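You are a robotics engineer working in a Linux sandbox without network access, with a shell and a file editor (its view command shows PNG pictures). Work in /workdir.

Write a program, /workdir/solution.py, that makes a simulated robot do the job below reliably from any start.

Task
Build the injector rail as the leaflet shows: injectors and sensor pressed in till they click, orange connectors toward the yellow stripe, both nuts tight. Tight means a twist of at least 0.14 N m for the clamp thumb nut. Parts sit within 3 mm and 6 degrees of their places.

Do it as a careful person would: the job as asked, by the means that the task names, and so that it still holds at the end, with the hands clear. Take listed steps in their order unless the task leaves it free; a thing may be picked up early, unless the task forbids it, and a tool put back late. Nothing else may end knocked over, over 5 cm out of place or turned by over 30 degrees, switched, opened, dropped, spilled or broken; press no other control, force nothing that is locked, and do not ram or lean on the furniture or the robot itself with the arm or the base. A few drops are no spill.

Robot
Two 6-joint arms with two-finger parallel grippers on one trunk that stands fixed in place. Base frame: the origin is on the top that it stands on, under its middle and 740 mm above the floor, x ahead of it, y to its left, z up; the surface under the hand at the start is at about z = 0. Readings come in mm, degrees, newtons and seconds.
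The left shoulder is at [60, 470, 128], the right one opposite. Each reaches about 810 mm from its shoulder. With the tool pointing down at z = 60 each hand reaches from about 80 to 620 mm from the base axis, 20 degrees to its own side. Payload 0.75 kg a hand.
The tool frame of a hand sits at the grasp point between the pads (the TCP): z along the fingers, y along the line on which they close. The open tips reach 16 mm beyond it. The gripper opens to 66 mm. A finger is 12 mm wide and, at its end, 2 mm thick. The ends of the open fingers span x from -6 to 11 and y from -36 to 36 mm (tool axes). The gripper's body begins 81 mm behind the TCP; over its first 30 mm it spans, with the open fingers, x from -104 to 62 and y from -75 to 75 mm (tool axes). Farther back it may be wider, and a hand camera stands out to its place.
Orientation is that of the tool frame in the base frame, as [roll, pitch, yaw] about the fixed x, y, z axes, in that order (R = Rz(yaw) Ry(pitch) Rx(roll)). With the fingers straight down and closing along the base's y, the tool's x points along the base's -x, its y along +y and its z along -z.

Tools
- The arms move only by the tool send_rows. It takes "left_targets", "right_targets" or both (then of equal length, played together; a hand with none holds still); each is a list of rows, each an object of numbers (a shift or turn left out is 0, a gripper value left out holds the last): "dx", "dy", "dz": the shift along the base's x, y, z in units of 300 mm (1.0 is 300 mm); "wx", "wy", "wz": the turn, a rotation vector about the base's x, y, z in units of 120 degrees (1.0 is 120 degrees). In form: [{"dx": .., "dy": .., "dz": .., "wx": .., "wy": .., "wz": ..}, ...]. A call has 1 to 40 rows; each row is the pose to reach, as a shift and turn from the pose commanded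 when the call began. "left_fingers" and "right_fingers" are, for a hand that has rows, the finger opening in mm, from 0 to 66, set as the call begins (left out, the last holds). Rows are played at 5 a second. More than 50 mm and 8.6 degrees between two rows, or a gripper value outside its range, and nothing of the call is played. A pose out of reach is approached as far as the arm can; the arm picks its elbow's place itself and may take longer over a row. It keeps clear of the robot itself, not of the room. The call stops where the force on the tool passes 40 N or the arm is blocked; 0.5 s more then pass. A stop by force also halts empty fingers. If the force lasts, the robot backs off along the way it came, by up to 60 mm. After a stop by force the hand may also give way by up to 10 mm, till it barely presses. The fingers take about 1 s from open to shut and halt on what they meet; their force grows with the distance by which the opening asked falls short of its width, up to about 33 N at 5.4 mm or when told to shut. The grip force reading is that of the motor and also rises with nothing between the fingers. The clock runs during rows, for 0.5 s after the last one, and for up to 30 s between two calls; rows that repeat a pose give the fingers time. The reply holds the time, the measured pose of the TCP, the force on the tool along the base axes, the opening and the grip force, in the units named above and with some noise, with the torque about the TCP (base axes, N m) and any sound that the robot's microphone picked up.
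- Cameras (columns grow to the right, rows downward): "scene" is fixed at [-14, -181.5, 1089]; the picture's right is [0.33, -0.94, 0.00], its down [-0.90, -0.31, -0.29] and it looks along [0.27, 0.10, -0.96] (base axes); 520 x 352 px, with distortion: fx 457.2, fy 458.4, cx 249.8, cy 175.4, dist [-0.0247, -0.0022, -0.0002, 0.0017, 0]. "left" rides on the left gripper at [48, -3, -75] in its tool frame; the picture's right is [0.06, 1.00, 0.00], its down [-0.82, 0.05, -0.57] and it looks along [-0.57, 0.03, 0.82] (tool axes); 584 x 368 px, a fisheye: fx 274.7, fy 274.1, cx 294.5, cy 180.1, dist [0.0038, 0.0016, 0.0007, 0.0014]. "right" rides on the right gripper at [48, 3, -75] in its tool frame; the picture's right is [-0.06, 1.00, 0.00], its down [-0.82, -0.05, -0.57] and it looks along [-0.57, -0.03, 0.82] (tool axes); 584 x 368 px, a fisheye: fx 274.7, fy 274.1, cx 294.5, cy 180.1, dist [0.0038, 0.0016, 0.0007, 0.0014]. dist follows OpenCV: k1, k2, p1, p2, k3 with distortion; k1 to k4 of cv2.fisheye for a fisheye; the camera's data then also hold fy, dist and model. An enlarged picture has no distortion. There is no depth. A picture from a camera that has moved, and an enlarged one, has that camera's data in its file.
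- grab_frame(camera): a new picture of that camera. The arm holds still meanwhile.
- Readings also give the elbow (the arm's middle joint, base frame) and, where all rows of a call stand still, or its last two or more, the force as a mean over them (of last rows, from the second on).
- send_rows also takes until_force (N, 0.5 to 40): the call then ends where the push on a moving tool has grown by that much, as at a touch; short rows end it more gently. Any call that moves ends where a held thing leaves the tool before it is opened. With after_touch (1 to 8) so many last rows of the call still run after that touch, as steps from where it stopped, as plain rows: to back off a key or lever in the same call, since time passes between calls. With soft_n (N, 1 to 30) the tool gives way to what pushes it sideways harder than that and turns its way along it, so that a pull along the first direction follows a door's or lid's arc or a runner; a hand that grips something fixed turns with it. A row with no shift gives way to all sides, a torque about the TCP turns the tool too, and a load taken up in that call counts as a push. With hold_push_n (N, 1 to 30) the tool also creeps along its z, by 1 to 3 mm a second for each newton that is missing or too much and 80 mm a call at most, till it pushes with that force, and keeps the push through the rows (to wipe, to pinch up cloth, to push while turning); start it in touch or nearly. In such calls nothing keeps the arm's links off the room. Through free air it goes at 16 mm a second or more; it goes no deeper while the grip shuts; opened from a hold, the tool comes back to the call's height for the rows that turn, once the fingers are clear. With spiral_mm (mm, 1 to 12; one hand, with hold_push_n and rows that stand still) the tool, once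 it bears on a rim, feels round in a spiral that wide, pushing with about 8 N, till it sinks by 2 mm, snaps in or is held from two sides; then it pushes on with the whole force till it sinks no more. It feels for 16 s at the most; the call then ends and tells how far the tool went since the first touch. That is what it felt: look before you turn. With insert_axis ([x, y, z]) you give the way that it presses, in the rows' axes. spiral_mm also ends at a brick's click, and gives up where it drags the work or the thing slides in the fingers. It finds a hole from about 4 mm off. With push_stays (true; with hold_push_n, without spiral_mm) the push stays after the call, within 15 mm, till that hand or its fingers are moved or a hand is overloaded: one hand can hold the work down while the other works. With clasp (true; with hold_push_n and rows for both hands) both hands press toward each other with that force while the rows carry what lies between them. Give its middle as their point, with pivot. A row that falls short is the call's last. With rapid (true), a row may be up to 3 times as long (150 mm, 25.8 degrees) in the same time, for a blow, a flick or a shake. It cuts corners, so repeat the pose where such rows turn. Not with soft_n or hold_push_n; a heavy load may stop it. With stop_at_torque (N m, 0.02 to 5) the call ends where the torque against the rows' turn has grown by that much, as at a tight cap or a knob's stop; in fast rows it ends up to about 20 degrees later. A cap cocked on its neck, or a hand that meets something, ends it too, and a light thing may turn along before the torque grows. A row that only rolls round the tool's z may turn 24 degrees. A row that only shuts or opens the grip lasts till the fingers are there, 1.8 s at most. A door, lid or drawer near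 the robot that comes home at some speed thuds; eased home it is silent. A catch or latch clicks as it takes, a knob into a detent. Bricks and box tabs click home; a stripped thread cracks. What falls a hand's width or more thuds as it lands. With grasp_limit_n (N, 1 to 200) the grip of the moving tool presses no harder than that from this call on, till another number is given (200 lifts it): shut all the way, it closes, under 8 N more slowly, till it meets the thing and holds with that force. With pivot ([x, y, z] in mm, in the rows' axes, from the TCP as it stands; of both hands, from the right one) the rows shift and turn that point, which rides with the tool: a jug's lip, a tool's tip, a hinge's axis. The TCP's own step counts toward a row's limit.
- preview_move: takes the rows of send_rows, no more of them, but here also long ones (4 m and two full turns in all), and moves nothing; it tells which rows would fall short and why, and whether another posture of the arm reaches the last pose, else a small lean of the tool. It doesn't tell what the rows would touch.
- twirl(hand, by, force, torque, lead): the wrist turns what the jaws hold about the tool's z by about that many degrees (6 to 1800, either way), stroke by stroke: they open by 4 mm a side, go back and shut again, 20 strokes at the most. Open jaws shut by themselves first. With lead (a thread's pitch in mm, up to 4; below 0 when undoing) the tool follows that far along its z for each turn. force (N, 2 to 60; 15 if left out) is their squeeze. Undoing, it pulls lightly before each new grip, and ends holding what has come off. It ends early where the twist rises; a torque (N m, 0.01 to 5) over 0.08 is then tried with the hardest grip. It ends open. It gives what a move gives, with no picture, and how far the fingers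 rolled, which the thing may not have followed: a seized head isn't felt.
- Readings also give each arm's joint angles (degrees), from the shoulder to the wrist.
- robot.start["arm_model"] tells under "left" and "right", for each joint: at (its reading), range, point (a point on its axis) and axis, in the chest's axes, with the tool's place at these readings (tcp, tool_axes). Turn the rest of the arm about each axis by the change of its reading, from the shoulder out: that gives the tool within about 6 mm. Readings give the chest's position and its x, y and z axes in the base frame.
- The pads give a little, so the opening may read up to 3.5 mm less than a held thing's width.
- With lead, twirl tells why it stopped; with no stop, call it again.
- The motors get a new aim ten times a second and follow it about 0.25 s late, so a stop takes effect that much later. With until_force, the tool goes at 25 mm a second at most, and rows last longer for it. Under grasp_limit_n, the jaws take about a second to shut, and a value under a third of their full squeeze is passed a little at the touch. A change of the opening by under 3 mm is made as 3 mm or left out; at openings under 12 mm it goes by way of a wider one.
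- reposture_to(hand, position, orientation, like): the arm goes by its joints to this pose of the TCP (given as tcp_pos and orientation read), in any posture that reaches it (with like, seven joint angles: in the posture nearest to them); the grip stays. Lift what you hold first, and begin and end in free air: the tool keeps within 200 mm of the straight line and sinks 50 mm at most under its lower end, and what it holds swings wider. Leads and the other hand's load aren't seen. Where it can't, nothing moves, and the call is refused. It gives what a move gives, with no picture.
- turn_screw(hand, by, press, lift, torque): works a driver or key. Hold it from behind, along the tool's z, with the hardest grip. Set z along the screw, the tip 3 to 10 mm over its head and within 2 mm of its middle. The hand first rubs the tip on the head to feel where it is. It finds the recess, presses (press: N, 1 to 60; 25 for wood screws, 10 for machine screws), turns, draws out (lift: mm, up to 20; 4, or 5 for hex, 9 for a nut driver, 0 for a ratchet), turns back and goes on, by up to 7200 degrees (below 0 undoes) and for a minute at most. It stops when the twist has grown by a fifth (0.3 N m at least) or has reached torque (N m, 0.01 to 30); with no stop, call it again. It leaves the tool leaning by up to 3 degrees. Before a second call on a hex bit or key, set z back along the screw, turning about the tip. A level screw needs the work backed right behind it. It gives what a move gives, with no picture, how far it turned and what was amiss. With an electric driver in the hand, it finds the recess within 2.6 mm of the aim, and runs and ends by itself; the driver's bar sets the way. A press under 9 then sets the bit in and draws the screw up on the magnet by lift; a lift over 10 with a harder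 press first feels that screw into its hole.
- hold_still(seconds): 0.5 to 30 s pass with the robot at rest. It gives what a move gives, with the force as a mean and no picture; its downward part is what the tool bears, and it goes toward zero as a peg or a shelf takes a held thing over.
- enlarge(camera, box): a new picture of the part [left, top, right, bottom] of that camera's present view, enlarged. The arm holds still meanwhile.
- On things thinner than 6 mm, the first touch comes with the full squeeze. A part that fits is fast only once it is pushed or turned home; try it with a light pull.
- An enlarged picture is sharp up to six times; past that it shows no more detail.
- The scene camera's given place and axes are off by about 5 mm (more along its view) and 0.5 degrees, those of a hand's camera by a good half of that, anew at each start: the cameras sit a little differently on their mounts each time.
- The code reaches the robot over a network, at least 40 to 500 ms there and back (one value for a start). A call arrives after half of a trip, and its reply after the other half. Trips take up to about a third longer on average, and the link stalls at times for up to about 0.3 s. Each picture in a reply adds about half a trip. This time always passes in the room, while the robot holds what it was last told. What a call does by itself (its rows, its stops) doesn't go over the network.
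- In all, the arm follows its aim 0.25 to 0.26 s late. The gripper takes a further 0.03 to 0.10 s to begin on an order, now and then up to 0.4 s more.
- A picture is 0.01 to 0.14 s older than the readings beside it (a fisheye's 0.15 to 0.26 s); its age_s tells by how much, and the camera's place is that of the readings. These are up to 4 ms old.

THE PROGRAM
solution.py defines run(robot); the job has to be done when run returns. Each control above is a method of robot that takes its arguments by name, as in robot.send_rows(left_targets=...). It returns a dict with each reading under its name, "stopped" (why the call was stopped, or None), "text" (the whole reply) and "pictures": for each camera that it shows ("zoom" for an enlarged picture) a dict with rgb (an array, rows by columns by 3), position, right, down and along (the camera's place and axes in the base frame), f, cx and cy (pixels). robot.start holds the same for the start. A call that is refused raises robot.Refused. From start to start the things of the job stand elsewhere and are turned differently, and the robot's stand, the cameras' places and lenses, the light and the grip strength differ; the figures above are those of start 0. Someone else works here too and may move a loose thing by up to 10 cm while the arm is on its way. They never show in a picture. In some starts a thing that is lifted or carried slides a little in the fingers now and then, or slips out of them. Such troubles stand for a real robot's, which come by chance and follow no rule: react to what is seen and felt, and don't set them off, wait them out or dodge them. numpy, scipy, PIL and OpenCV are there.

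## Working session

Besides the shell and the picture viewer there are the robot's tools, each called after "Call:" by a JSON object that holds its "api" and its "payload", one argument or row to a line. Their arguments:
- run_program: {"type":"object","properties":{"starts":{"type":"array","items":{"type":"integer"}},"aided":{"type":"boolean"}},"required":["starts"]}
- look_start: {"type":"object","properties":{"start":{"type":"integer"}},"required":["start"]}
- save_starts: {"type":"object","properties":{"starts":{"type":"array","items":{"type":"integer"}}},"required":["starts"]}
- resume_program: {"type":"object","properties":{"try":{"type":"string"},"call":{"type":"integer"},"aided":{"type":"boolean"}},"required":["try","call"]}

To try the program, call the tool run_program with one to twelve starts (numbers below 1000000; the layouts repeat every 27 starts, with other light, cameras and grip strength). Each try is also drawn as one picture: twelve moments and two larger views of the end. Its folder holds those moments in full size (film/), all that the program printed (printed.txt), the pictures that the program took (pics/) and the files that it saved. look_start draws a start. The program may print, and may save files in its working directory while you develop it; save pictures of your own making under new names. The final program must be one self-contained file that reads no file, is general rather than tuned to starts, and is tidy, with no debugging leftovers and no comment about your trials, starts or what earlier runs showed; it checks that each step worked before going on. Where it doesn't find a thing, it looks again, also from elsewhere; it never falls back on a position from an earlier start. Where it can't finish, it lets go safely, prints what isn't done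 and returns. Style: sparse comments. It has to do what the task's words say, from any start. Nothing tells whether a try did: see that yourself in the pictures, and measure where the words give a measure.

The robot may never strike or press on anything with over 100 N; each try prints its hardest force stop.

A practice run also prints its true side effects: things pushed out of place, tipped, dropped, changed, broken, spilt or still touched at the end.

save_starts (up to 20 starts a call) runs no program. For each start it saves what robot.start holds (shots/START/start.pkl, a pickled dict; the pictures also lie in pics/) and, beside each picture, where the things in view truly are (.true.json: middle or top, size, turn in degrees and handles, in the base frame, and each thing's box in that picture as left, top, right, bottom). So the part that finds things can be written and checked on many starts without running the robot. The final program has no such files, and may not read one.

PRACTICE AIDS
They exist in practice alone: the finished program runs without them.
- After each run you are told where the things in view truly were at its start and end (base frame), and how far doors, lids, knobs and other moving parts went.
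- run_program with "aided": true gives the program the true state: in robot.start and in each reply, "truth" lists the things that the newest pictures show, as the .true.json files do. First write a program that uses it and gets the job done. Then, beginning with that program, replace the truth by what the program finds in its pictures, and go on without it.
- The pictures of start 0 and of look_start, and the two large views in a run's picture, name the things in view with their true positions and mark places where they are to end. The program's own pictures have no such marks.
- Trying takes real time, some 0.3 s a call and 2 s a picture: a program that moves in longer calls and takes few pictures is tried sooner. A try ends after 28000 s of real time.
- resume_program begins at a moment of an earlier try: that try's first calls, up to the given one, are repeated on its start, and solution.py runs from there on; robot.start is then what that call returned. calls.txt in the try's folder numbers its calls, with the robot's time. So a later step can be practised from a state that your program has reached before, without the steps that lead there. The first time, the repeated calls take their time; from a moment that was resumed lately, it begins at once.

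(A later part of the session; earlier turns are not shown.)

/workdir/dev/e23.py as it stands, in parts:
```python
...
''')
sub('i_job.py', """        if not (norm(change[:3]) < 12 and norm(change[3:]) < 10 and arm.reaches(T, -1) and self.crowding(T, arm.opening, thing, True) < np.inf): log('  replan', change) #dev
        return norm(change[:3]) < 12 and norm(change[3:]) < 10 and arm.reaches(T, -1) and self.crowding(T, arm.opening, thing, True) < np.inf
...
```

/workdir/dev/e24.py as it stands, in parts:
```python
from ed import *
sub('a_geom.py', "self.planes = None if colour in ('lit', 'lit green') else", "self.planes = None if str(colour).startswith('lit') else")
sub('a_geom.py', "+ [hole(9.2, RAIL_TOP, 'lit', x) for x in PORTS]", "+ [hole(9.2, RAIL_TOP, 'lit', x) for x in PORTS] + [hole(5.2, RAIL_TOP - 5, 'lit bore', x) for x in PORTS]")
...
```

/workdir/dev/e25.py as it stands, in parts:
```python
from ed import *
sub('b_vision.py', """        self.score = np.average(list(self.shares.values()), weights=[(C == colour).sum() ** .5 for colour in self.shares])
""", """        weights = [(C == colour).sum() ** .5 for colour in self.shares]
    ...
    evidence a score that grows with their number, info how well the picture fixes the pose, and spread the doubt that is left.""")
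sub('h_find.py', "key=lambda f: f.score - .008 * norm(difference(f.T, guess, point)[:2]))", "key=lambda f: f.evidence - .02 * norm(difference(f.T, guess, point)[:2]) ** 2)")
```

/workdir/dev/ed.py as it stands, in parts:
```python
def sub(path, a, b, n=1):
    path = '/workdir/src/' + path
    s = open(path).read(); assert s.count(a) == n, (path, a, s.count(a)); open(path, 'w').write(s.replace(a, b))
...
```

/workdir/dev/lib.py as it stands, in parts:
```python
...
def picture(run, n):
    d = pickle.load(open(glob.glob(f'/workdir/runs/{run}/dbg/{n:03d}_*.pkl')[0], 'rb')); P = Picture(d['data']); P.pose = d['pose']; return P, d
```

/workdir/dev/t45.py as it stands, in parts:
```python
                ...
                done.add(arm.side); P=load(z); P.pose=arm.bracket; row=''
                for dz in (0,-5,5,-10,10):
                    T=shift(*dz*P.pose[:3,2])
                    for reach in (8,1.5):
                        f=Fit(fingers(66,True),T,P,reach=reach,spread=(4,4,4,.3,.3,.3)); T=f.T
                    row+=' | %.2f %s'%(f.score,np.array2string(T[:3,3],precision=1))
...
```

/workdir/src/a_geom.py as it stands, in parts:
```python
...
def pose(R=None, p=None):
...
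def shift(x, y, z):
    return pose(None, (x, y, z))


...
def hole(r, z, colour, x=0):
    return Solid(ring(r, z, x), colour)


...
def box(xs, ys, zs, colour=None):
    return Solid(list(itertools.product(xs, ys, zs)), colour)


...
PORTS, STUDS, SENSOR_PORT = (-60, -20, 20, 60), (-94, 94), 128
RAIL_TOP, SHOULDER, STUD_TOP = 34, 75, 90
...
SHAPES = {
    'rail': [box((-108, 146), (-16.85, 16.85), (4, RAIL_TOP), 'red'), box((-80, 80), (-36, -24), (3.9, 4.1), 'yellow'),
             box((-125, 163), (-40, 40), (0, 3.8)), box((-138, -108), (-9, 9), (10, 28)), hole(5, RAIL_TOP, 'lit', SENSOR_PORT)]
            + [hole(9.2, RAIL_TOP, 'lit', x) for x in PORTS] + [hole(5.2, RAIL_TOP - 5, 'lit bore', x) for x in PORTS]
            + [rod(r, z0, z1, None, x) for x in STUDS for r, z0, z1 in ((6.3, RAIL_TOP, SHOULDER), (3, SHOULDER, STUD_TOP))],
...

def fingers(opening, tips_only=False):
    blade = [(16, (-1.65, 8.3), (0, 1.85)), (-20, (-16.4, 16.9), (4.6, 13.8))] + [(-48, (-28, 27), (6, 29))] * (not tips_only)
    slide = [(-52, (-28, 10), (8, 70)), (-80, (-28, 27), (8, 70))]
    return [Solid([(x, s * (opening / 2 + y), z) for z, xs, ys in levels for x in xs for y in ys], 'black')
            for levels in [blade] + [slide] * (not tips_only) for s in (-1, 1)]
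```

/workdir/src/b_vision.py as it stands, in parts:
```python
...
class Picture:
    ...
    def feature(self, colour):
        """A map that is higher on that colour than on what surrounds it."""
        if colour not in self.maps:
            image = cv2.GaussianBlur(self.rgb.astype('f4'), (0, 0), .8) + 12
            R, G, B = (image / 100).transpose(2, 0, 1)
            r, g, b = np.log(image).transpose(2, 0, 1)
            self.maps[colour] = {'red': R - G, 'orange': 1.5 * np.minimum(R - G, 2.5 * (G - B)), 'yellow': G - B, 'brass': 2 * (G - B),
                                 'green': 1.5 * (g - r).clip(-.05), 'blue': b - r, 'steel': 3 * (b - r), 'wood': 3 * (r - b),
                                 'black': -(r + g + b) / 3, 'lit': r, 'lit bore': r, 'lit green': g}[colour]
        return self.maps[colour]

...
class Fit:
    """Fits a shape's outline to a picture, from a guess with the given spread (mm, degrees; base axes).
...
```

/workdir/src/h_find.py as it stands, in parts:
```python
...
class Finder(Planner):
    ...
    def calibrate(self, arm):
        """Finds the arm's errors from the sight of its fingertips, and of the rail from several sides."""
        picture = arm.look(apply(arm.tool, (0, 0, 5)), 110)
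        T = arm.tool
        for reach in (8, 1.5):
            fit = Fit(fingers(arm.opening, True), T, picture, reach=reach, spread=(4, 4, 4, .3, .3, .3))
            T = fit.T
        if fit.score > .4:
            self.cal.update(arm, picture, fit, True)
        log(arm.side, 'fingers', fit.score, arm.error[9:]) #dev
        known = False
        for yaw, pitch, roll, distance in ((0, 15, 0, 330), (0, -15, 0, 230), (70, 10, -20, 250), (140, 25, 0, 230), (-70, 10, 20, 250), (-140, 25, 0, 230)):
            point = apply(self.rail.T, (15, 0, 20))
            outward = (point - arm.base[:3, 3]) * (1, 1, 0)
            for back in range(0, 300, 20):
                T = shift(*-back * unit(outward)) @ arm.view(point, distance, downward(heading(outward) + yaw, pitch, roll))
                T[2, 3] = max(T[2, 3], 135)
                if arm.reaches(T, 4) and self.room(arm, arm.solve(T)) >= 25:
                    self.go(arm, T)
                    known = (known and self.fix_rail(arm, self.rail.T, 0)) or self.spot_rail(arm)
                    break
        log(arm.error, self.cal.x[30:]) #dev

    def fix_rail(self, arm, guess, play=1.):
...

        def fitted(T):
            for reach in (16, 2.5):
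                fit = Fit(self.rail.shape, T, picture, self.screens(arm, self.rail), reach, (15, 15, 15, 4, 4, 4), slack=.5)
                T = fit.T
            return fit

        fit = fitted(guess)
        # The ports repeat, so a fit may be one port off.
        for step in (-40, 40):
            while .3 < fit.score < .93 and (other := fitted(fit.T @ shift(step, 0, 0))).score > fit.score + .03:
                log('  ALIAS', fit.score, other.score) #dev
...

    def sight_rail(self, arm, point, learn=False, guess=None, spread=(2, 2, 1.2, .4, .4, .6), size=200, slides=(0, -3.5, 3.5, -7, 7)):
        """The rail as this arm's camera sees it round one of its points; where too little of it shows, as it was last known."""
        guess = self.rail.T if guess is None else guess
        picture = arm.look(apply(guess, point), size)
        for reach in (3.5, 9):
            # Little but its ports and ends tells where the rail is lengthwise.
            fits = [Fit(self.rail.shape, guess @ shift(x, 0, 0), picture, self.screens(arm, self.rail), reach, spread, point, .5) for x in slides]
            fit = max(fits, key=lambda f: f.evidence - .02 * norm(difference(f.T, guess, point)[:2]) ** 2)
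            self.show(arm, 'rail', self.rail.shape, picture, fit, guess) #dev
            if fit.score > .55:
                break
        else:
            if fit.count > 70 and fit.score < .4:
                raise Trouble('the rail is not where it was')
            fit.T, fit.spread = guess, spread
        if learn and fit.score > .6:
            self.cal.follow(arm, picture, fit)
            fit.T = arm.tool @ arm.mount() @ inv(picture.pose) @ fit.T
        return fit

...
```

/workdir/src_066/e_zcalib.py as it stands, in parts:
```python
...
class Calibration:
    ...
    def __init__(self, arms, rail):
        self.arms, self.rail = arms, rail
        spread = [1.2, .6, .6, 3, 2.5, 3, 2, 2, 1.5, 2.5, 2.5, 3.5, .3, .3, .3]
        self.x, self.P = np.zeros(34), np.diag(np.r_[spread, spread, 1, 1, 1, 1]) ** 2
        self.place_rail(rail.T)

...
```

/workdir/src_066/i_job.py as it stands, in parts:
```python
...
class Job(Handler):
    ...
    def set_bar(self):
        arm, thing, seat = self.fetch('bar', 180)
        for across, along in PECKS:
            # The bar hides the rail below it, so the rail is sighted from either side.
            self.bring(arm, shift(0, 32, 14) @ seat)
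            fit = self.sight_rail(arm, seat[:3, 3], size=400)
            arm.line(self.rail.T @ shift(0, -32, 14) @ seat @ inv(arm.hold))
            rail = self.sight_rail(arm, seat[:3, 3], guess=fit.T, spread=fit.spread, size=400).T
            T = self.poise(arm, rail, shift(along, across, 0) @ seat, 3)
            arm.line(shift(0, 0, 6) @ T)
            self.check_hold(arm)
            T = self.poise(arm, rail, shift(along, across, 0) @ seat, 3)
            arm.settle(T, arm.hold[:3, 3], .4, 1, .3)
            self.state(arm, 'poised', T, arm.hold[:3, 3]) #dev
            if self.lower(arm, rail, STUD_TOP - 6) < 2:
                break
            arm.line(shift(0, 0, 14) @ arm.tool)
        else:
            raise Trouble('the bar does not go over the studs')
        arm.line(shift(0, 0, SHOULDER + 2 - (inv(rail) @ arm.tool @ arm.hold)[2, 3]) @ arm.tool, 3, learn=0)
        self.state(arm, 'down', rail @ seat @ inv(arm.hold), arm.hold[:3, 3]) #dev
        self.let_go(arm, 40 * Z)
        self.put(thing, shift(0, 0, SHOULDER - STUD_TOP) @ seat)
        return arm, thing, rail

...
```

View /workdir/view/a.png

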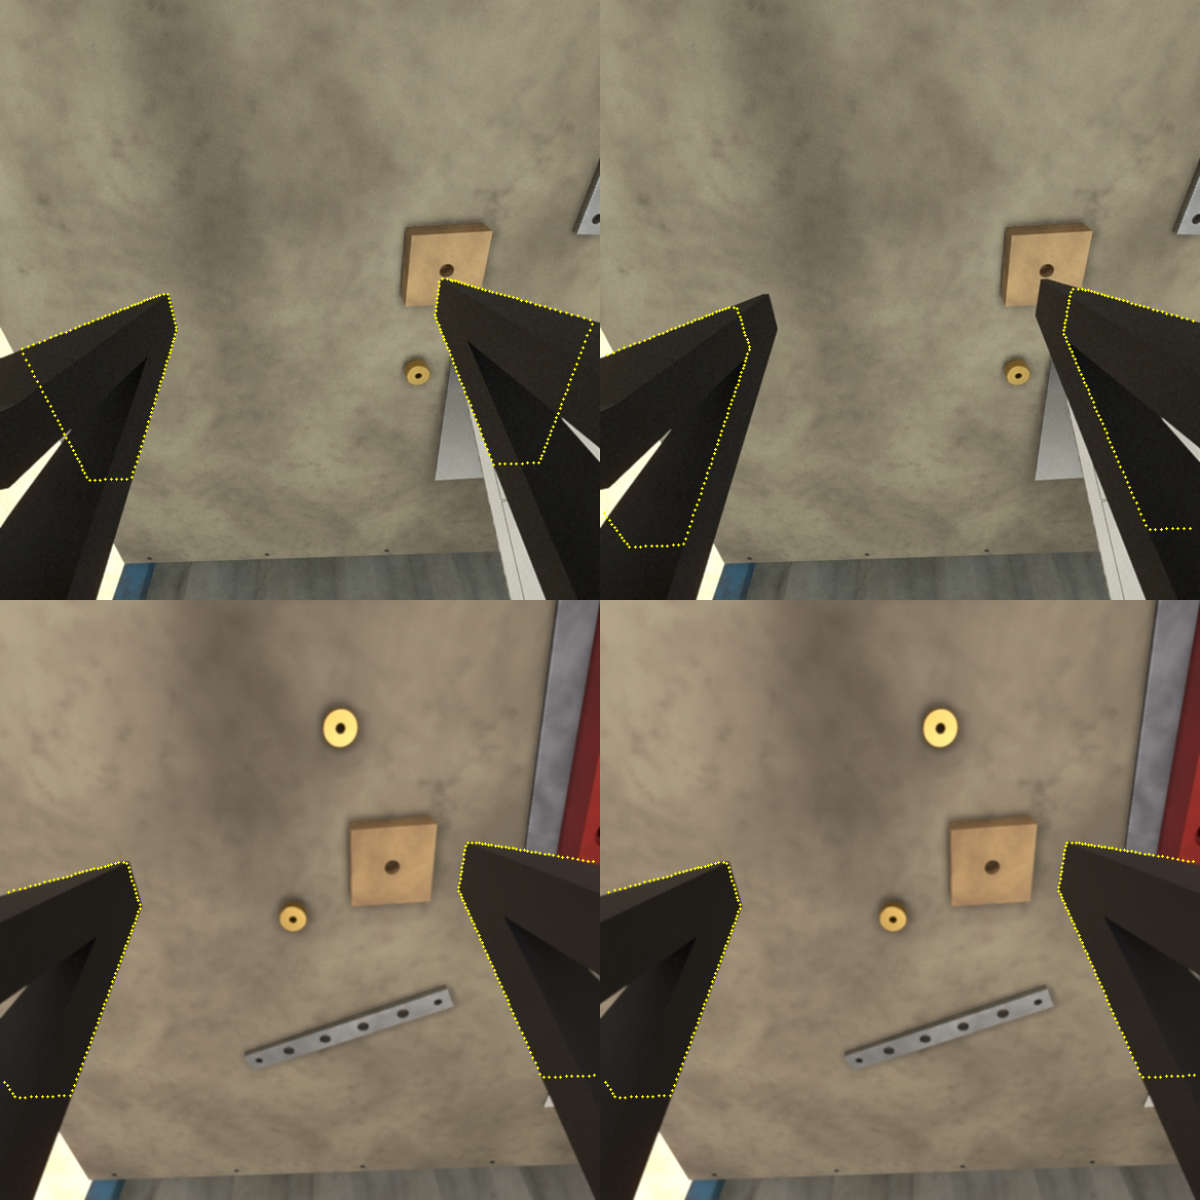

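```bash
cd /workdir/dev; python3 - <<'E'
from ed import *
sub('a_geom.py', """'rail': [box((-108, 146), (-16.85, 16.85), (4, RAIL_TOP), 'red'), box((-80, 80), (-36, -24), (3.9, 4.1), 'yellow'),
             box((-125, 163), (-40, 40), (0, 3.8)), box((-138, -108), (-9, 9), (10, 28)), hole(5, RAIL_TOP, 'lit', SENSOR_PORT)]
""", """'rail': [box((-108, 146), (-16.85, 16.85), (4, RAIL_TOP)), box((-108, 146), (-16.85, 16.85), (RAIL_TOP - .1, RAIL_TOP), 'red'),
             box((-80, 80), (-36, -24), (3.9, 4.1), 'yellow'), box((-125, 163), (-40, 40), (0, 3.8)), box((-138, -108), (-9, 9), (10, 28)),
             hole(5, RAIL_TOP, 'lit', SENSOR_PORT)]
""")
sub('a_geom.py', "for x in xs for y in ys], 'black')", "for x in xs for y in ys], 'dark')")
sub('b_vision.py', "'black': -(r + g + b) / 3, 'lit': r,", "'black': -(r + g + b) / 3, 'dark': -((r + g + b) / 3).clip(4.05), 'lit': r,")
sub('h_find.py', "spread=(2, 2, 1.2, .4, .4, .6), size=200", "spread=(2, 2, 1.2, .5, .5, .6), size=200")
sub('i_job.py', "guess=fit.T, spread=fit.spread, size=400)", "guess=fit.T, spread=fit.spread, size=400, slides=[0])")
E
python3 t45.py | cut -c1-190
```

```text
057_start12 left 005_zoom.json  | 0.75 [ 0.5 -1.2 -0.9] | 0.76 [ 0.5 -1.2 -1. ] | 0.76 [ 0.5 -1.2 -1. ] | 0.75 [ 0.5 -1.3 -0.9] | 0.49 [-1.7 -3.1  5.5]
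057_start12 right 020_zoom.json  | 0.79 [ 1.2  4.3 -4. ] | 0.79 [ 1.2  4.3 -4. ] | 0.53 [-0.1  3.  -0. ] | 0.79 [ 1.2  4.3 -4.1] | 0.51 [-0.4  2.8  0.9]
057_start14 right 027_zoom.json  | 0.73 [-0.6 -1.  -1.2] | 0.74 [-0.6 -1.  -1.2] | 0.74 [-0.6 -0.9 -1.2] | 0.73 [-0.6 -0.9 -1.2] | 0.48 [-2.1  0.2  3.3]
057_start16 left 005_zoom.json  | 0.73 [-0.1 -0.8  0.3] | 0.73 [-0.1 -0.8  0.3] | 0.73 [-0.1 -0.8  0.3] | 0.73 [-0.1 -0.8  0.3] | 0.47 [-2.  -2.4  6.2]
057_start16 right 022_zoom.json  | 0.77 [ 2.9  2.4 -1.8] | 0.76 [ 2.9  2.4 -1.8] | 0.74 [ 2.9  2.4 -1.8] | 0.77 [ 2.9  2.4 -1.8] | 0.75 [ 2.9  2.4 -1.8]
057_start18 left 024_zoom.json  | 0.67 [-6.1 -0.5  4.6] | 0.67 [-6.1 -0.5  4.6] | 0.67 [-6.1 -0.6  4.6] | 0.42 [  1.6   3.9 -12.1] | 0.68 [-6.1 -0.5  4.6]
057_start18 right 040_zoom.json  | 0.75 [-0.2  3.5 -0.8] | 0.75 [-0.2  3.5 -0.9] | 0.75 [-0.2  3.5 -0.8] | 0.75 [-0.2  3.5 -0.8] | 0.74 [-0.2  3.6 -0.8]
057_start21 right 023_zoom.json  | 0.80 [ 3.1 -0.7 -5.8] | 0.80 [ 3.1 -0.7 -5.8] | 0.80 [ 3.1 -0.7 -5.8] | 0.80 [ 3.1 -0.7 -5.9] | 0.54 [ 1.7  0.5 -1.7]
057_start23 left 004_zoom.json  | 0.75 [ 2.6 -0.  -2.3] | 0.75 [ 2.6 -0.  -2.3] | 0.47 [ 0.9 -1.5  2.9] | 0.75 [ 2.6 -0.  -2.3] | 0.52 [1.5 1.1 1. ]
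057_start23 right 021_zoom.json  | 0.77 [-0.1 -0.4 -4.7] | 0.77 [-0.1 -0.4 -4.7] | 0.50 [-1.7  0.9  0.1] | 0.77 [-0.1 -0.4 -4.7] | 0.48 [-2.1  1.2  1.1]
057_start25 left 005_zoom.json  | 0.53 [ 4.2  0.1 -1.8] | 0.78 [ 5.4 -1.1 -5.8] | 0.53 [ 3.9  0.5 -0.9] | 0.78 [ 5.4 -1.1 -5.8] | 0.33 [0.7 3.  6.8]
057_start25 right 022_zoom.json  | 0.71 [-0.1 -3.1  1.1] | 0.71 [-0.1 -3.1  1.1] | 0.71 [-0.1 -3.1  1.1] | 0.47 [ 1.4 -1.5 -3.6] | 0.48 [-2.  -1.6  7. ]
057_start26 left 005_zoom.json  | 0.74 [-1.3  0.2 -2.7] | 0.74 [-1.3  0.2 -2.7] | 0.74 [-1.3  0.2 -2.7] | 0.74 [-1.3  0.2 -2.7] | 0.47 [-2.9 -1.1  1.9]
057_start26 right 024_zoom.json  | 0.79 [-0.4  1.9 -5.4] | 0.79 [-0.4  1.9 -5.4] | 0.79 [-0.4  2.  -5.4] | 0.79 [-0.4  1.9 -5.4] | 0.33 [-6.6 -2.4  8.4]
/057_start4 left 004_zoom.json  | 0.69 [-5.4  1.9  4.2] | 0.69 [-5.4  1.8  4.2] | 0.69 [-5.4  1.9  4.2] | 0.38 [  1.   -2.7 -10.3] | 0.69 [-5.4  1.9  4.2]
/057_start4 right 021_zoom.json  | 0.73 [ 1.6 -0.5  0.3] | 0.72 [ 1.6 -0.5  0.3] | 0.73 [ 1.6 -0.5  0.3] | 0.72 [ 1.7 -0.5  0.3] | 0.51 [0.5 0.5 3.8]
/057_start5 left 005_zoom.json  | 0.75 [ 0.4 -1.4 -0.4] | 0.75 [ 0.4 -1.4 -0.4] | 0.75 [ 0.4 -1.4 -0.4] | 0.75 [ 0.4 -1.4 -0.4] | 0.51 [-1.2 -2.9  4.6]
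/057_start5 right 022_zoom.json  | 0.73 [-0.8  1.4  0. ] | 0.73 [-0.8  1.4  0.1] | 0.73 [-0.8  1.4  0. ] | 0.73 [-0.8  1.4  0. ] | 0.72 [-0.8  1.4  0.2]
/057_start6 left 021_zoom.json  | 0.73 [-2.  -2.5  0.6] | 0.73 [-2.  -2.5  0.6] | 0.73 [-2.  -2.5  0.6] | 0.73 [-2.  -2.5  0.6] | 0.72 [-2.  -2.5  0.7]
/057_start6 right 043_zoom.json  | 0.73 [-1.7  0.7 -1. ] | 0.73 [-1.7  0.7 -1. ] | 0.74 [-1.7  0.7 -1. ] | 0.74 [-1.7  0.7 -1. ] | 0.73 [-1.7  0.8 -0.9]
/057_start7 left 004_zoom.json  | 0.73 [-0.9 -1.3  0.7] | 0.73 [-0.9 -1.3  0.7] | 0.73 [-0.9 -1.3  0.7] | 0.73 [-0.9 -1.3  0.7] | 0.73 [-1.  -1.3  0.7]
/057_start7 right 021_zoom.json  | 0.78 [ 3.1  1.2 -5.9] | 0.79 [ 3.1  1.2 -5.9] | 0.79 [ 3.1  1.3 -5.8] | 0.79 [ 3.1  1.2 -5.9] | 0.30 [-2.1 -3.   7. ]
066_start27 right 032_zoom.json  | 0.74 [-0.9  0.9 -1.5] | 0.73 [-0.9  0.9 -1.5] | 0.73 [-0.9  0.9 -1.5] | 0.74 [-0.9  0.9 -1.5] | 0.73 [-0.9  0.9 -1.4]
066_start28 left 005_zoom.json  | 0.73 [ 0.4  1.5 -1.1] | 0.73 [ 0.4  1.5 -1.1] | 0.73 [ 0.4  1.5 -1.1] | 0.73 [ 0.4  1.5 -1.1] | 0.50 [-1.   0.3  3.1]
066_start28 right 022_zoom.json  | 0.70 [-0.3  1.2  2.8] | 0.70 [-0.3  1.2  2.8] | 0.70 [-0.3  1.2  2.8] | 0.70 [-0.3  1.2  2.8] | 0.70 [-0.3  1.3  2.8]
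066_start29 left 005_zoom.json  | 0.74 [ 0.4 -0.7 -1.7] | 0.74 [ 0.4 -0.7 -1.8] | 0.75 [ 0.4 -0.7 -1.7] | 0.74 [ 0.4 -0.7 -1.8] | 0.50 [-1.2 -2.   3. ]
066_start29 right 019_zoom.json  | 0.70 [-2.8 -1.8 -0.7] | 0.71 [-2.8 -1.8 -0.7] | 0.71 [-2.8 -1.8 -0.7] | 0.70 [-2.8 -1.8 -0.7] | 0.70 [-2.8 -1.9 -0.7]
066_start30 left 005_zoom.json  | 0.74 [ 1.  -2.2  1.5] | 0.74 [ 1.  -2.2  1.5] | 0.74 [ 1.  -2.2  1.5] | 0.74 [ 1.  -2.2  1.5] | 0.51 [-0.3 -3.5  5.7]
066_start30 right 022_zoom.json  | 0.75 [-0.   0.2 -2.3] | 0.75 [-0.   0.2 -2.3] | 0.75 [-0.   0.2 -2.3] | 0.75 [-0.   0.2 -2.3] | 0.76 [-0.   0.2 -2.3]
066_start33 left 021_zoom.json  | 0.71 [ 1.3 -0.6  3.2] | 0.71 [ 1.3 -0.6  3.2] | 0.71 [ 1.3 -0.6  3.2] | 0.47 [ 2.6 -1.9 -1.2] | 0.49 [-0.4 -2.   8.4]
066_start33 right 042_zoom.json  | 0.71 [0.2 0.8 2.9] | 0.71 [0.2 0.8 2.9] | 0.71 [0.2 0.8 2.9] | 0.71 [0.2 0.7 2.8] | 0.48 [-1.6  2.3  8.3]
066_start35 right 024_zoom.json  | 0.72 [-1.9 -1.5  0.4] | 0.68 [-1.9 -1.5  0.4] | 0.71 [-1.9 -1.5  0.4] | 0.67 [-1.8 -1.5  0.4] | 0.49 [-3.6 -0.2  5.3]
066_start37 left 005_zoom.json  | 0.69 [ 1.6 -2.1 -0.7] | 0.68 [ 1.6 -2.1 -0.7] | 0.70 [ 1.6 -2.1 -0.8] | 0.70 [ 1.6 -2.1 -0.7] | 0.48 [ 0.4 -3.1  2.9]
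066_start37 right 019_zoom.json  | 0.55 [ 5.6  0.5 -7.2] | 0.83 [  6.7  -0.5 -10.6] | 0.31 [ 0.  -6.7  6.7] | 0.83 [  6.7  -0.6 -10.6] | 0.30 [ 0.1 -6.7  6.7]
066_start40 right 027_zoom.json  | 0.72 [-1.  -0.1  0.3] | 0.73 [-1.  -0.1  0.3] | 0.73 [-1.  -0.1  0.3] | 0.73 [-1.  -0.1  0.3] | 0.72 [-1.1 -0.   0.4]
066_start42 left 005_zoom.json  | 0.69 [-3.2  2.   4.1] | 0.68 [-3.2  2.   4. ] | 0.68 [-3.2  2.   4.1] | 0.68 [-3.2  2.   4. ] | 0.68 [-3.2  2.   4.1]
066_start42 right 022_zoom.json  | 0.68 [-6.9  0.9  3.8] | 0.68 [-6.9  0.9  3.8] | 0.68 [-6.9  0.9  3.8] | 0.39 [ -0.1  -3.1 -11.3] | 0.68 [-6.9  0.9  3.8]
066_start50 left 004_zoom.json  | 0.71 [ 0.9 -1.2  2. ] | 0.71 [ 0.9 -1.2  2. ] | 0.71 [ 0.9 -1.2  2. ] | 0.71 [ 1.  -1.3  1.9] | 0.48 [-0.8 -2.8  7.4]
066_start50 right 021_zoom.json  | 0.76 [ 0.4 -0.8 -5.6] | 0.77 [ 0.4 -0.8 -5.5] | 0.75 [ 0.4 -0.8 -5.6] | 0.78 [ 0.4 -0.8 -5.5] | 0.50 [-1.3  0.6 -0.6]
066_start51 right 027_zoom.json  | 0.73 [-1.7 -1.8  0.4] | 0.73 [-1.7 -1.8  0.4] | 0.73 [-1.7 -1.8  0.4] | 0.53 [-0.4 -0.4 -3.6] | 0.72 [-1.7 -1.8  0.5]
066_start53 left 005_zoom.json  | 0.73 [ 4.8  0.5 -0.5] | 0.73 [ 4.8  0.5 -0.5] | 0.46 [3.7 1.7 3.2] | 0.73 [ 4.8  0.5 -0.5] | 0.41 [ 3.2 -1.   4.8]
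066_start53 right 025_zoom.json  | 0.74 [-0.5  0.8 -0. ] | 0.74 [-0.5  0.8 -0. ] | 0.74 [-0.5  0.8  0. ] | 0.74 [-0.5  0.8 -0. ] | 0.73 [-0.5  0.8  0. ]
```

```bash
cd /workdir/dev; python3 - <<'E'
from ed import *
sub('a_geom.py', "def fingers(opening, tips_only=False):", "def fingers(opening, tips_only=False, colour='black'):")
sub('a_geom.py', "for x in xs for y in ys], 'dark')", "for x in xs for y in ys], colour)")
sub('h_find.py', """        T = arm.tool
        for reach in (8, 1.5):
            fit = Fit(fingers(arm.opening, True), T, picture, reach=reach, spread=(4, 4, 4, .3, .3, .3))
            T = fit.T
        if fit.score > .4:
""", """
        def fitted(T):
            for colour, reach in (('dark', 8), ('black', 1.5)):
                fit = Fit(fingers(arm.opening, True, colour), T, picture, reach=reach, spread=(4, 4, 4, .3, .3, .3))
                T = fit.T
            return fit

        fit = max((fitted(shift(*depth * picture.pose[:3, 2]) @ arm.tool) for depth in (0, -5, 5, -10)), key=lambda f: f.score)
        if fit.score > .4:
""")
sub('e_zcalib.py', "2.5, 2.5, 3.5, .3, .3, .3]", "2.5, 2.5, 4.5, .3, .3, .3]")
E
sed -i "s/for reach in (8,1.5):/for c,reach in (('dark',8),('black',1.5)):/; s/fingers(66,True),T/fingers(66,True,c),T/; s/(0,-5,5,-10,10)/(0,-5,5,-10)/" t45.py; python3 t45.py | cut -c1-190 | awk -F'|' '{print}' | sed 's/_zoom.json//' | cut -c1-140
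```

```text
057_start12 left 005  | 0.76 [ 0.6 -1.2 -1.3] | 0.76 [ 0.6 -1.2 -1.3] | 0.76 [ 0.6 -1.2 -1.3] | 0.76 [ 0.6 -1.3 -1.3]
057_start12 right 020  | 0.80 [ 1.3  4.2 -4.3] | 0.81 [ 1.3  4.2 -4.3] | 0.53 [ 0.   3.1 -0.4] | 0.80 [ 1.3  4.2 -4.3]
057_start14 right 027  | 0.73 [-0.5 -1.  -1.5] | 0.73 [-0.5 -1.  -1.5] | 0.73 [-0.5 -1.  -1.5] | 0.73 [-0.5 -0.9 -1.5]
057_start16 left 005  | 0.74 [ 0.  -0.8 -0.1] | 0.74 [ 0.  -0.8 -0.1] | 0.74 [ 0.  -0.8 -0.2] | 0.72 [ 0.  -0.8 -0.1]
057_start16 right 022  | 0.80 [ 3.   2.4 -2. ] | 0.80 [ 3.   2.3 -2. ] | 0.79 [ 2.9  2.4 -2. ] | 0.80 [ 3.   2.4 -2. ]
057_start18 left 024  | 0.68 [-6.  -0.5  4.4] | 0.68 [-6.  -0.5  4.4] | 0.68 [-6.  -0.5  4.4] | 0.43 [  1.6   3.8 -12.2]
057_start18 right 040  | 0.78 [-0.1  3.5 -1.1] | 0.78 [-0.1  3.5 -1.1] | 0.78 [-0.1  3.5 -1.1] | 0.78 [-0.1  3.5 -1.1]
057_start21 right 023  | 0.79 [ 3.1 -0.7 -6. ] | 0.78 [ 3.1 -0.7 -6.1] | 0.79 [ 3.1 -0.7 -6. ] | 0.79 [ 3.1 -0.7 -6.1]
057_start23 left 004  | 0.78 [ 2.7 -0.  -2.6] | 0.78 [ 2.7 -0.  -2.6] | 0.50 [ 0.9 -1.5  2.8] | 0.78 [ 2.7 -0.  -2.6]
057_start23 right 021  | 0.77 [-0.  -0.4 -4.9] | 0.77 [-0.  -0.4 -4.9] | 0.51 [-1.7  1.  -0.1] | 0.78 [-0.  -0.4 -4.9]
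057_start25 left 005  | 0.52 [ 4.3  0.  -2.4] | 0.80 [ 5.4 -1.1 -5.9] | 0.54 [ 3.8  0.6 -0.9] | 0.80 [ 5.4 -1.1 -5.9]
057_start25 right 022  | 0.73 [-0.  -3.1  0.9] | 0.73 [-0.  -3.1  0.9] | 0.73 [-0.  -3.1  0.9] | 0.50 [ 1.4 -1.7 -3.4]
057_start26 left 005  | 0.77 [-1.2  0.2 -3. ] | 0.77 [-1.2  0.2 -3. ] | 0.77 [-1.2  0.2 -3. ] | 0.77 [-1.2  0.2 -3. ]
057_start26 right 024  | 0.79 [-0.3  1.9 -5.5] | 0.79 [-0.3  1.9 -5.5] | 0.80 [-0.4  2.  -5.5] | 0.79 [-0.3  1.9 -5.5]
/057_start4 left 004  | 0.72 [-5.3  1.9  3.9] | 0.72 [-5.3  1.8  3.9] | 0.72 [-5.3  1.9  3.9] | 0.42 [  0.9  -2.7 -10.5]
/057_start4 right 021  | 0.74 [ 1.7 -0.5  0.1] | 0.74 [ 1.7 -0.5  0.1] | 0.75 [ 1.7 -0.5  0.1] | 0.75 [ 1.7 -0.5  0. ]
/057_start5 left 005  | 0.78 [ 0.5 -1.4 -0.8] | 0.78 [ 0.5 -1.4 -0.8] | 0.78 [ 0.5 -1.4 -0.8] | 0.78 [ 0.5 -1.4 -0.8]
/057_start5 right 022  | 0.74 [-0.7  1.3 -0.3] | 0.74 [-0.7  1.3 -0.2] | 0.74 [-0.7  1.3 -0.3] | 0.74 [-0.7  1.3 -0.3]
/057_start6 left 021  | 0.73 [-1.9 -2.5  0.4] | 0.73 [-1.9 -2.5  0.4] | 0.73 [-1.9 -2.5  0.4] | 0.73 [-1.9 -2.5  0.5]
/057_start6 right 043  | 0.75 [-1.7  0.7 -1.1] | 0.75 [-1.7  0.7 -1. ] | 0.75 [-1.7  0.7 -1. ] | 0.75 [-1.7  0.7 -1. ]
/057_start7 left 004  | 0.73 [-0.9 -1.3  0.5] | 0.73 [-0.9 -1.3  0.5] | 0.73 [-0.9 -1.3  0.5] | 0.73 [-0.9 -1.3  0.5]
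/057_start7 right 021  | 0.81 [ 3.2  1.2 -5.9] | 0.81 [ 3.2  1.2 -6. ] | 0.80 [ 3.2  1.3 -5.9] | 0.82 [ 3.2  1.2 -5.9]
066_start27 right 032  | 0.74 [-0.8  0.9 -1.7] | 0.74 [-0.8  0.9 -1.7] | 0.74 [-0.8  0.9 -1.7] | 0.75 [-0.8  0.9 -1.7]
066_start28 left 005  | 0.79 [ 0.5  1.5 -1.6] | 0.79 [ 0.5  1.5 -1.6] | 0.79 [ 0.5  1.5 -1.6] | 0.79 [ 0.5  1.5 -1.6]
066_start28 right 022  | 0.71 [-0.3  1.2  2.7] | 0.70 [-0.3  1.2  2.7] | 0.71 [-0.3  1.2  2.7] | 0.71 [-0.3  1.2  2.7]
066_start29 left 005  | 0.76 [ 0.5 -0.7 -2. ] | 0.75 [ 0.5 -0.7 -2. ] | 0.75 [ 0.5 -0.7 -2. ] | 0.75 [ 0.5 -0.7 -2. ]
066_start29 right 019  | 0.74 [-2.7 -1.9 -0.9] | 0.75 [-2.7 -1.9 -0.9] | 0.75 [-2.7 -1.9 -0.9] | 0.75 [-2.7 -1.9 -0.9]
066_start30 left 005  | 0.75 [ 1.2 -2.2  1. ] | 0.75 [ 1.2 -2.2  1. ] | 0.75 [ 1.1 -2.2  1. ] | 0.75 [ 1.2 -2.1  0.9]
066_start30 right 022  | 0.76 [ 0.1  0.1 -2.7] | 0.76 [ 0.1  0.1 -2.7] | 0.76 [ 0.1  0.1 -2.7] | 0.76 [ 0.1  0.1 -2.7]
066_start33 left 021  | 0.75 [ 1.5 -0.6  2.3] | 0.76 [ 1.5 -0.6  2.4] | 0.74 [ 1.4 -0.6  2.4] | 0.57 [ 2.7 -1.8 -1.5]
066_start33 right 042  | 0.75 [0.3 0.8 2.6] | 0.76 [0.3 0.8 2.6] | 0.76 [0.3 0.8 2.6] | 0.75 [0.3 0.7 2.6]
066_start35 right 024  | 0.70 [-1.8 -1.6  0.1] | 0.70 [-1.8 -1.5  0.1] | 0.71 [-1.8 -1.6  0.1] | 0.69 [-1.8 -1.5  0.1]
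066_start37 left 005  | 0.72 [ 1.7 -2.  -1.2] | 0.72 [ 1.7 -2.1 -1.2] | 0.70 [ 1.7 -2.  -1.1] | 0.72 [ 1.7 -2.  -1.2]
066_start37 right 019  | 0.54 [ 5.5  0.6 -6.9] | 0.83 [  6.7  -0.6 -10.7] | 0.32 [ 0.1 -6.8  6.5] | 0.82 [  6.7  -0.6 -10.7]
066_start40 right 027  | 0.76 [-1.  -0.1  0.2] | 0.75 [-1.  -0.1  0.2] | 0.75 [-1.  -0.1  0.2] | 0.75 [-1.  -0.1  0.2]
066_start42 left 005  | 0.68 [-3.1  2.   4. ] | 0.68 [-3.1  2.   4. ] | 0.68 [-3.1  2.   4. ] | 0.68 [-3.1  2.   3.9]
066_start42 right 022  | 0.71 [-6.9  0.9  3.7] | 0.71 [-6.9  0.9  3.7] | 0.71 [-6.9  0.9  3.7] | 0.41 [ -0.2  -3.  -11. ]
066_start50 left 004  | 0.75 [ 1.1 -1.2  1.5] | 0.75 [ 1.1 -1.2  1.5] | 0.75 [ 1.1 -1.2  1.5] | 0.75 [ 1.1 -1.3  1.4]
066_start50 right 021  | 0.78 [ 0.5 -0.8 -5.8] | 0.77 [ 0.5 -0.8 -5.8] | 0.76 [ 0.5 -0.8 -5.8] | 0.77 [ 0.5 -0.8 -5.8]
066_start51 right 027  | 0.73 [-1.7 -1.8  0.2] | 0.73 [-1.7 -1.8  0.2] | 0.73 [-1.7 -1.8  0.2] | 0.51 [ 0.  -0.1 -4.8]
066_start53 left 005  | 0.71 [ 5.   0.5 -0.7] | 0.71 [ 5.   0.5 -0.7] | 0.48 [3.9 1.5 2.4] | 0.71 [ 5.   0.5 -0.8]
066_start53 right 025  | 0.74 [-0.4  0.8 -0.1] | 0.73 [-0.4  0.8 -0.1] | 0.73 [-0.4  0.8 -0.1] | 0.73 [-0.4  0.8 -0.1]
```

```bash
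cd /workdir; grep -n "SEAL\|TROUBLE\|GONE\|ADOPTED\|set seal\|=====\|FOUND seal\|patted" runs/066_start42/out.txt | sed -n 1,90p | cut -c1-170
```

```text
33:FOUND seal [197.88  44.93   5.5 ] [-0. -0.  1.]
35:FOUND seal [384.66  85.15   5.51] [ 0. -0.  1.]
65:FOUND seal [407.89 314.33   5.5 ] [-0. -0.  1.]
67:FOUND seal [ 94.64 208.58   5.5 ] [ 0. -0.  1.]
71:===== seal 4
95:  #55 set seal 1.00 200 [ 0.02 -6.11  1.07 31.59  2.38  2.56] green 1.0 lit green 1.0
96:SEAL [ 4.4   0.    1.04 -3.13 31.53  2.49] ([280.0, 30.0, 37.0], -1.0, 31)
98:  t226 patted [ 1.06  0.02  3.29  0.06 -0.24  0.09] F [-0.2 -1.4  2.8] open 12.9 0.1 
100:  #58 set seal 1.00 210 [-0.16 -0.53  1.55 30.95  2.62 -3.55] green 1.0 lit green 1.0
101:SEAL [-0.63 -0.2   2.12 -3.36 30.87 -3.6 ] ([280.0, 30.0, 37.0], -1.0, 31)
102:TROUBLE Trouble('the seal does not sit in its port')
104:===== seal 4
127:  #68 set seal 1.00 179 [ -1.14  -3.36   1.81  55.58  -5.06 -10.18] green 1.0 lit green 1.0
128:SEAL [  1.4   -0.94   1.75   3.75  55.68 -10.23] ([280.0, -10.0, 37.0], 52.0, 55)
129:TROUBLE Trouble('the seal does not sit in its port')
131:===== seal 4
156:  #79 set seal 1.00 219 [ 0.31 -6.54  3.58 45.43  0.09 -4.69] green 1.0 lit green 1.0
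157:SEAL [ 4.64  0.44  3.77 -1.33 45.42 -4.57] ([280.0, -50.0, 37.0], 66.0, 45)
158:TROUBLE Trouble('the seal does not sit in its port')
160:===== seal 4
163:  #82 set seal 0.99 203 [ 0.23 -3.51 -0.49  1.52  1.28 -0.  ] green 1.0 lit green 1.0
167:  #84 set seal 1.00 175 [-0.81  4.66 -2.25  0.66 -0.33  0.  ] green 1.0 lit green 1.0
183:TROUBLE Stopped('the left arm was stopped: stopped in row 2 (left hand): the held thing left the tool; the commanded pose is now the measured one')
188:  #89 set seal 0.72 56 [  0.63  -1.42   1.72  18.84 -11.45  -0.02] green 0.8 lit green 0.7
189:ADOPTED seal -60
190:===== seal 4
192:  #91 set seal 1.00 208 [ 0.07 -0.8   1.67 31.12  2.03  2.65] green 1.0 lit green 1.0
193:SEAL [-0.39 -0.05  2.19 -2.79 31.08  2.53] ([280.0, 30.0, 37.0], -1.0, 31)
194:TROUBLE Trouble('cannot reach over the seal')
196:===== seal 4
199:  #94 set seal 1.00 208 [ 0.12  0.15 -0.13  0.36  0.18 -0.  ] green 1.0 lit green 1.0
201:  #96 set seal 0.99 207 [-0.21  0.1  -0.6   0.27 -0.14  0.  ] green 1.0 lit green 1.0
234:  #107 set seal 1.00 144 [-0.33  0.33 -1.28 -1.18  0.2   0.  ] green 1.0 lit green 1.0
235:SEAL [-0.24 -0.35 -1.24 -0.17 -1.19  0.01] ([280.0, -90.0, 35.0], 8.0, 0)
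238:===== seal 3
241:  #110 set seal 0.27 195 [-0.28  2.21  0.13 10.33  1.78  0.  ] green 0.0 lit green 0.7
242:TROUBLE Missing('the seal is not where it was put')
244:  #112 set seal 0.39 60 [ 0.27 -1.37  2.03 39.54 21.43  0.02] green 0.0 lit green 0.9
245:  #113 set seal 0.38 67 [ -0.18  -0.85   1.89  18.76 -11.52   0.01] green 0.5 lit green 0.2
246:  #114 set seal 0.49 73 [  0.65  -1.07   1.73  18.75 -11.57   0.02] green 0.5 lit green 0.5
247:===== seal 3
249:FOUND seal [380.24  80.22   5.5 ] [-0. -0.  1.]
273:  #126 set seal 1.00 138 [-0.17 -0.16 -1.08  0.48 -1.11 -0.  ] green 1.0 lit green 1.0
274:SEAL [ 0.12 -0.09 -1.04  1.1   0.51 -0.  ] ([280.0, 30.0, 35.0], 80.0, 0)
277:===== seal 2
280:  #129 set seal 0.55 196 [ 1.19 -0.28 -0.17 -1.77 11.41  0.03] green 0.5 lit green 0.7
284:  #131 set seal 0.51 201 [-0.07 -0.11  0.42 -0.97 -1.52  0.  ] green 0.5 lit green 0.6
286:  #133 set seal 0.45 198 [-0.26  0.69 -0.3   2.6  -0.92  0.01] green 0.5 lit green 0.4
319:  #143 set seal 1.00 139 [ 0.11  0.27 -0.83 -0.4  -0.71 -0.  ] green 1.0 lit green 1.0
320:SEAL [-0.25  0.16 -0.81  0.72 -0.39  0.  ] ([280.0, -10.0, 35.0], 123.0, 0)
323:===== seal 1
326:  #146 set seal 0.84 206 [ 0.23 -1.53  0.04 -0.76  0.46  0.  ] green 1.0 lit green 0.6
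328:  #148 set seal 0.78 210 [-0.02  0.3  -0.23 -0.49  0.18  0.  ] green 1.0 lit green 0.4
332:TROUBLE Trouble('the seal is not in the fingers')
334:  #150 set seal 0.50 57 [-0.04  0.2   0.04 -0.02 -0.06 -0.  ] green 0.9 lit green 0.0
335:===== seal 1
343:FOUND seal [285.04 -51.07  43.54] [-0.96  0.23 -0.14]
348:  GONE
356:FOUND seal [284.2  -52.27  45.13] [-0.95  0.25 -0.19]
360:  GONE
365:FOUND seal [281.73 -52.73  46.05] [-0.92  0.2  -0.34]
369:  GONE
374:FOUND seal [280.88 -53.92  46.19] [-0.91  0.23 -0.34]
378:  GONE
383:FOUND seal [282.06 -53.05  46.25] [-0.91  0.23 -0.34]
387:  GONE
392:FOUND seal [281.38 -53.31  46.07] [-0.92  0.21 -0.34]
396:  GONE
404:FOUND seal [284.13 -51.91  43.45] [-0.97  0.22 -0.13]
409:  GONE
417:FOUND seal [284.54 -51.23  43.44] [-0.97  0.21 -0.13]
422:  GONE
430:FOUND seal [285.08 -51.69  45.21] [-0.95  0.24 -0.18]
435:  GONE
443:FOUND seal [285.02 -50.59  43.41] [-0.97  0.21 -0.12]
448:  GONE
449:TROUBLE Trouble('could not get hold of the seal')
451:  #194 set seal 0.53 74 [ 0.05 -1.1   1.8  19.26 10.54  0.01] green 0.7 lit green 0.4
452:===== seal 1
457:FOUND seal [282.22 -53.02  46.17] [-0.91  0.26 -0.32]
461:  GONE
466:FOUND seal [281.79 -53.15  46.17] [-0.91  0.26 -0.32]
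470:  GONE
475:FOUND seal [281.88 -53.05  46.11] [-0.91  0.23 -0.34]
479:  GONE
487:FOUND seal [284.87 -51.11  43.56] [-0.97  0.22 -0.14]
492:  GONE
497:FOUND seal [281.64 -52.76  46.19] [-0.91  0.21 -0.36]
502:  GONE
507:FOUND seal [281.69 -53.36  46.12] [-0.91  0.23 -0.34]
```

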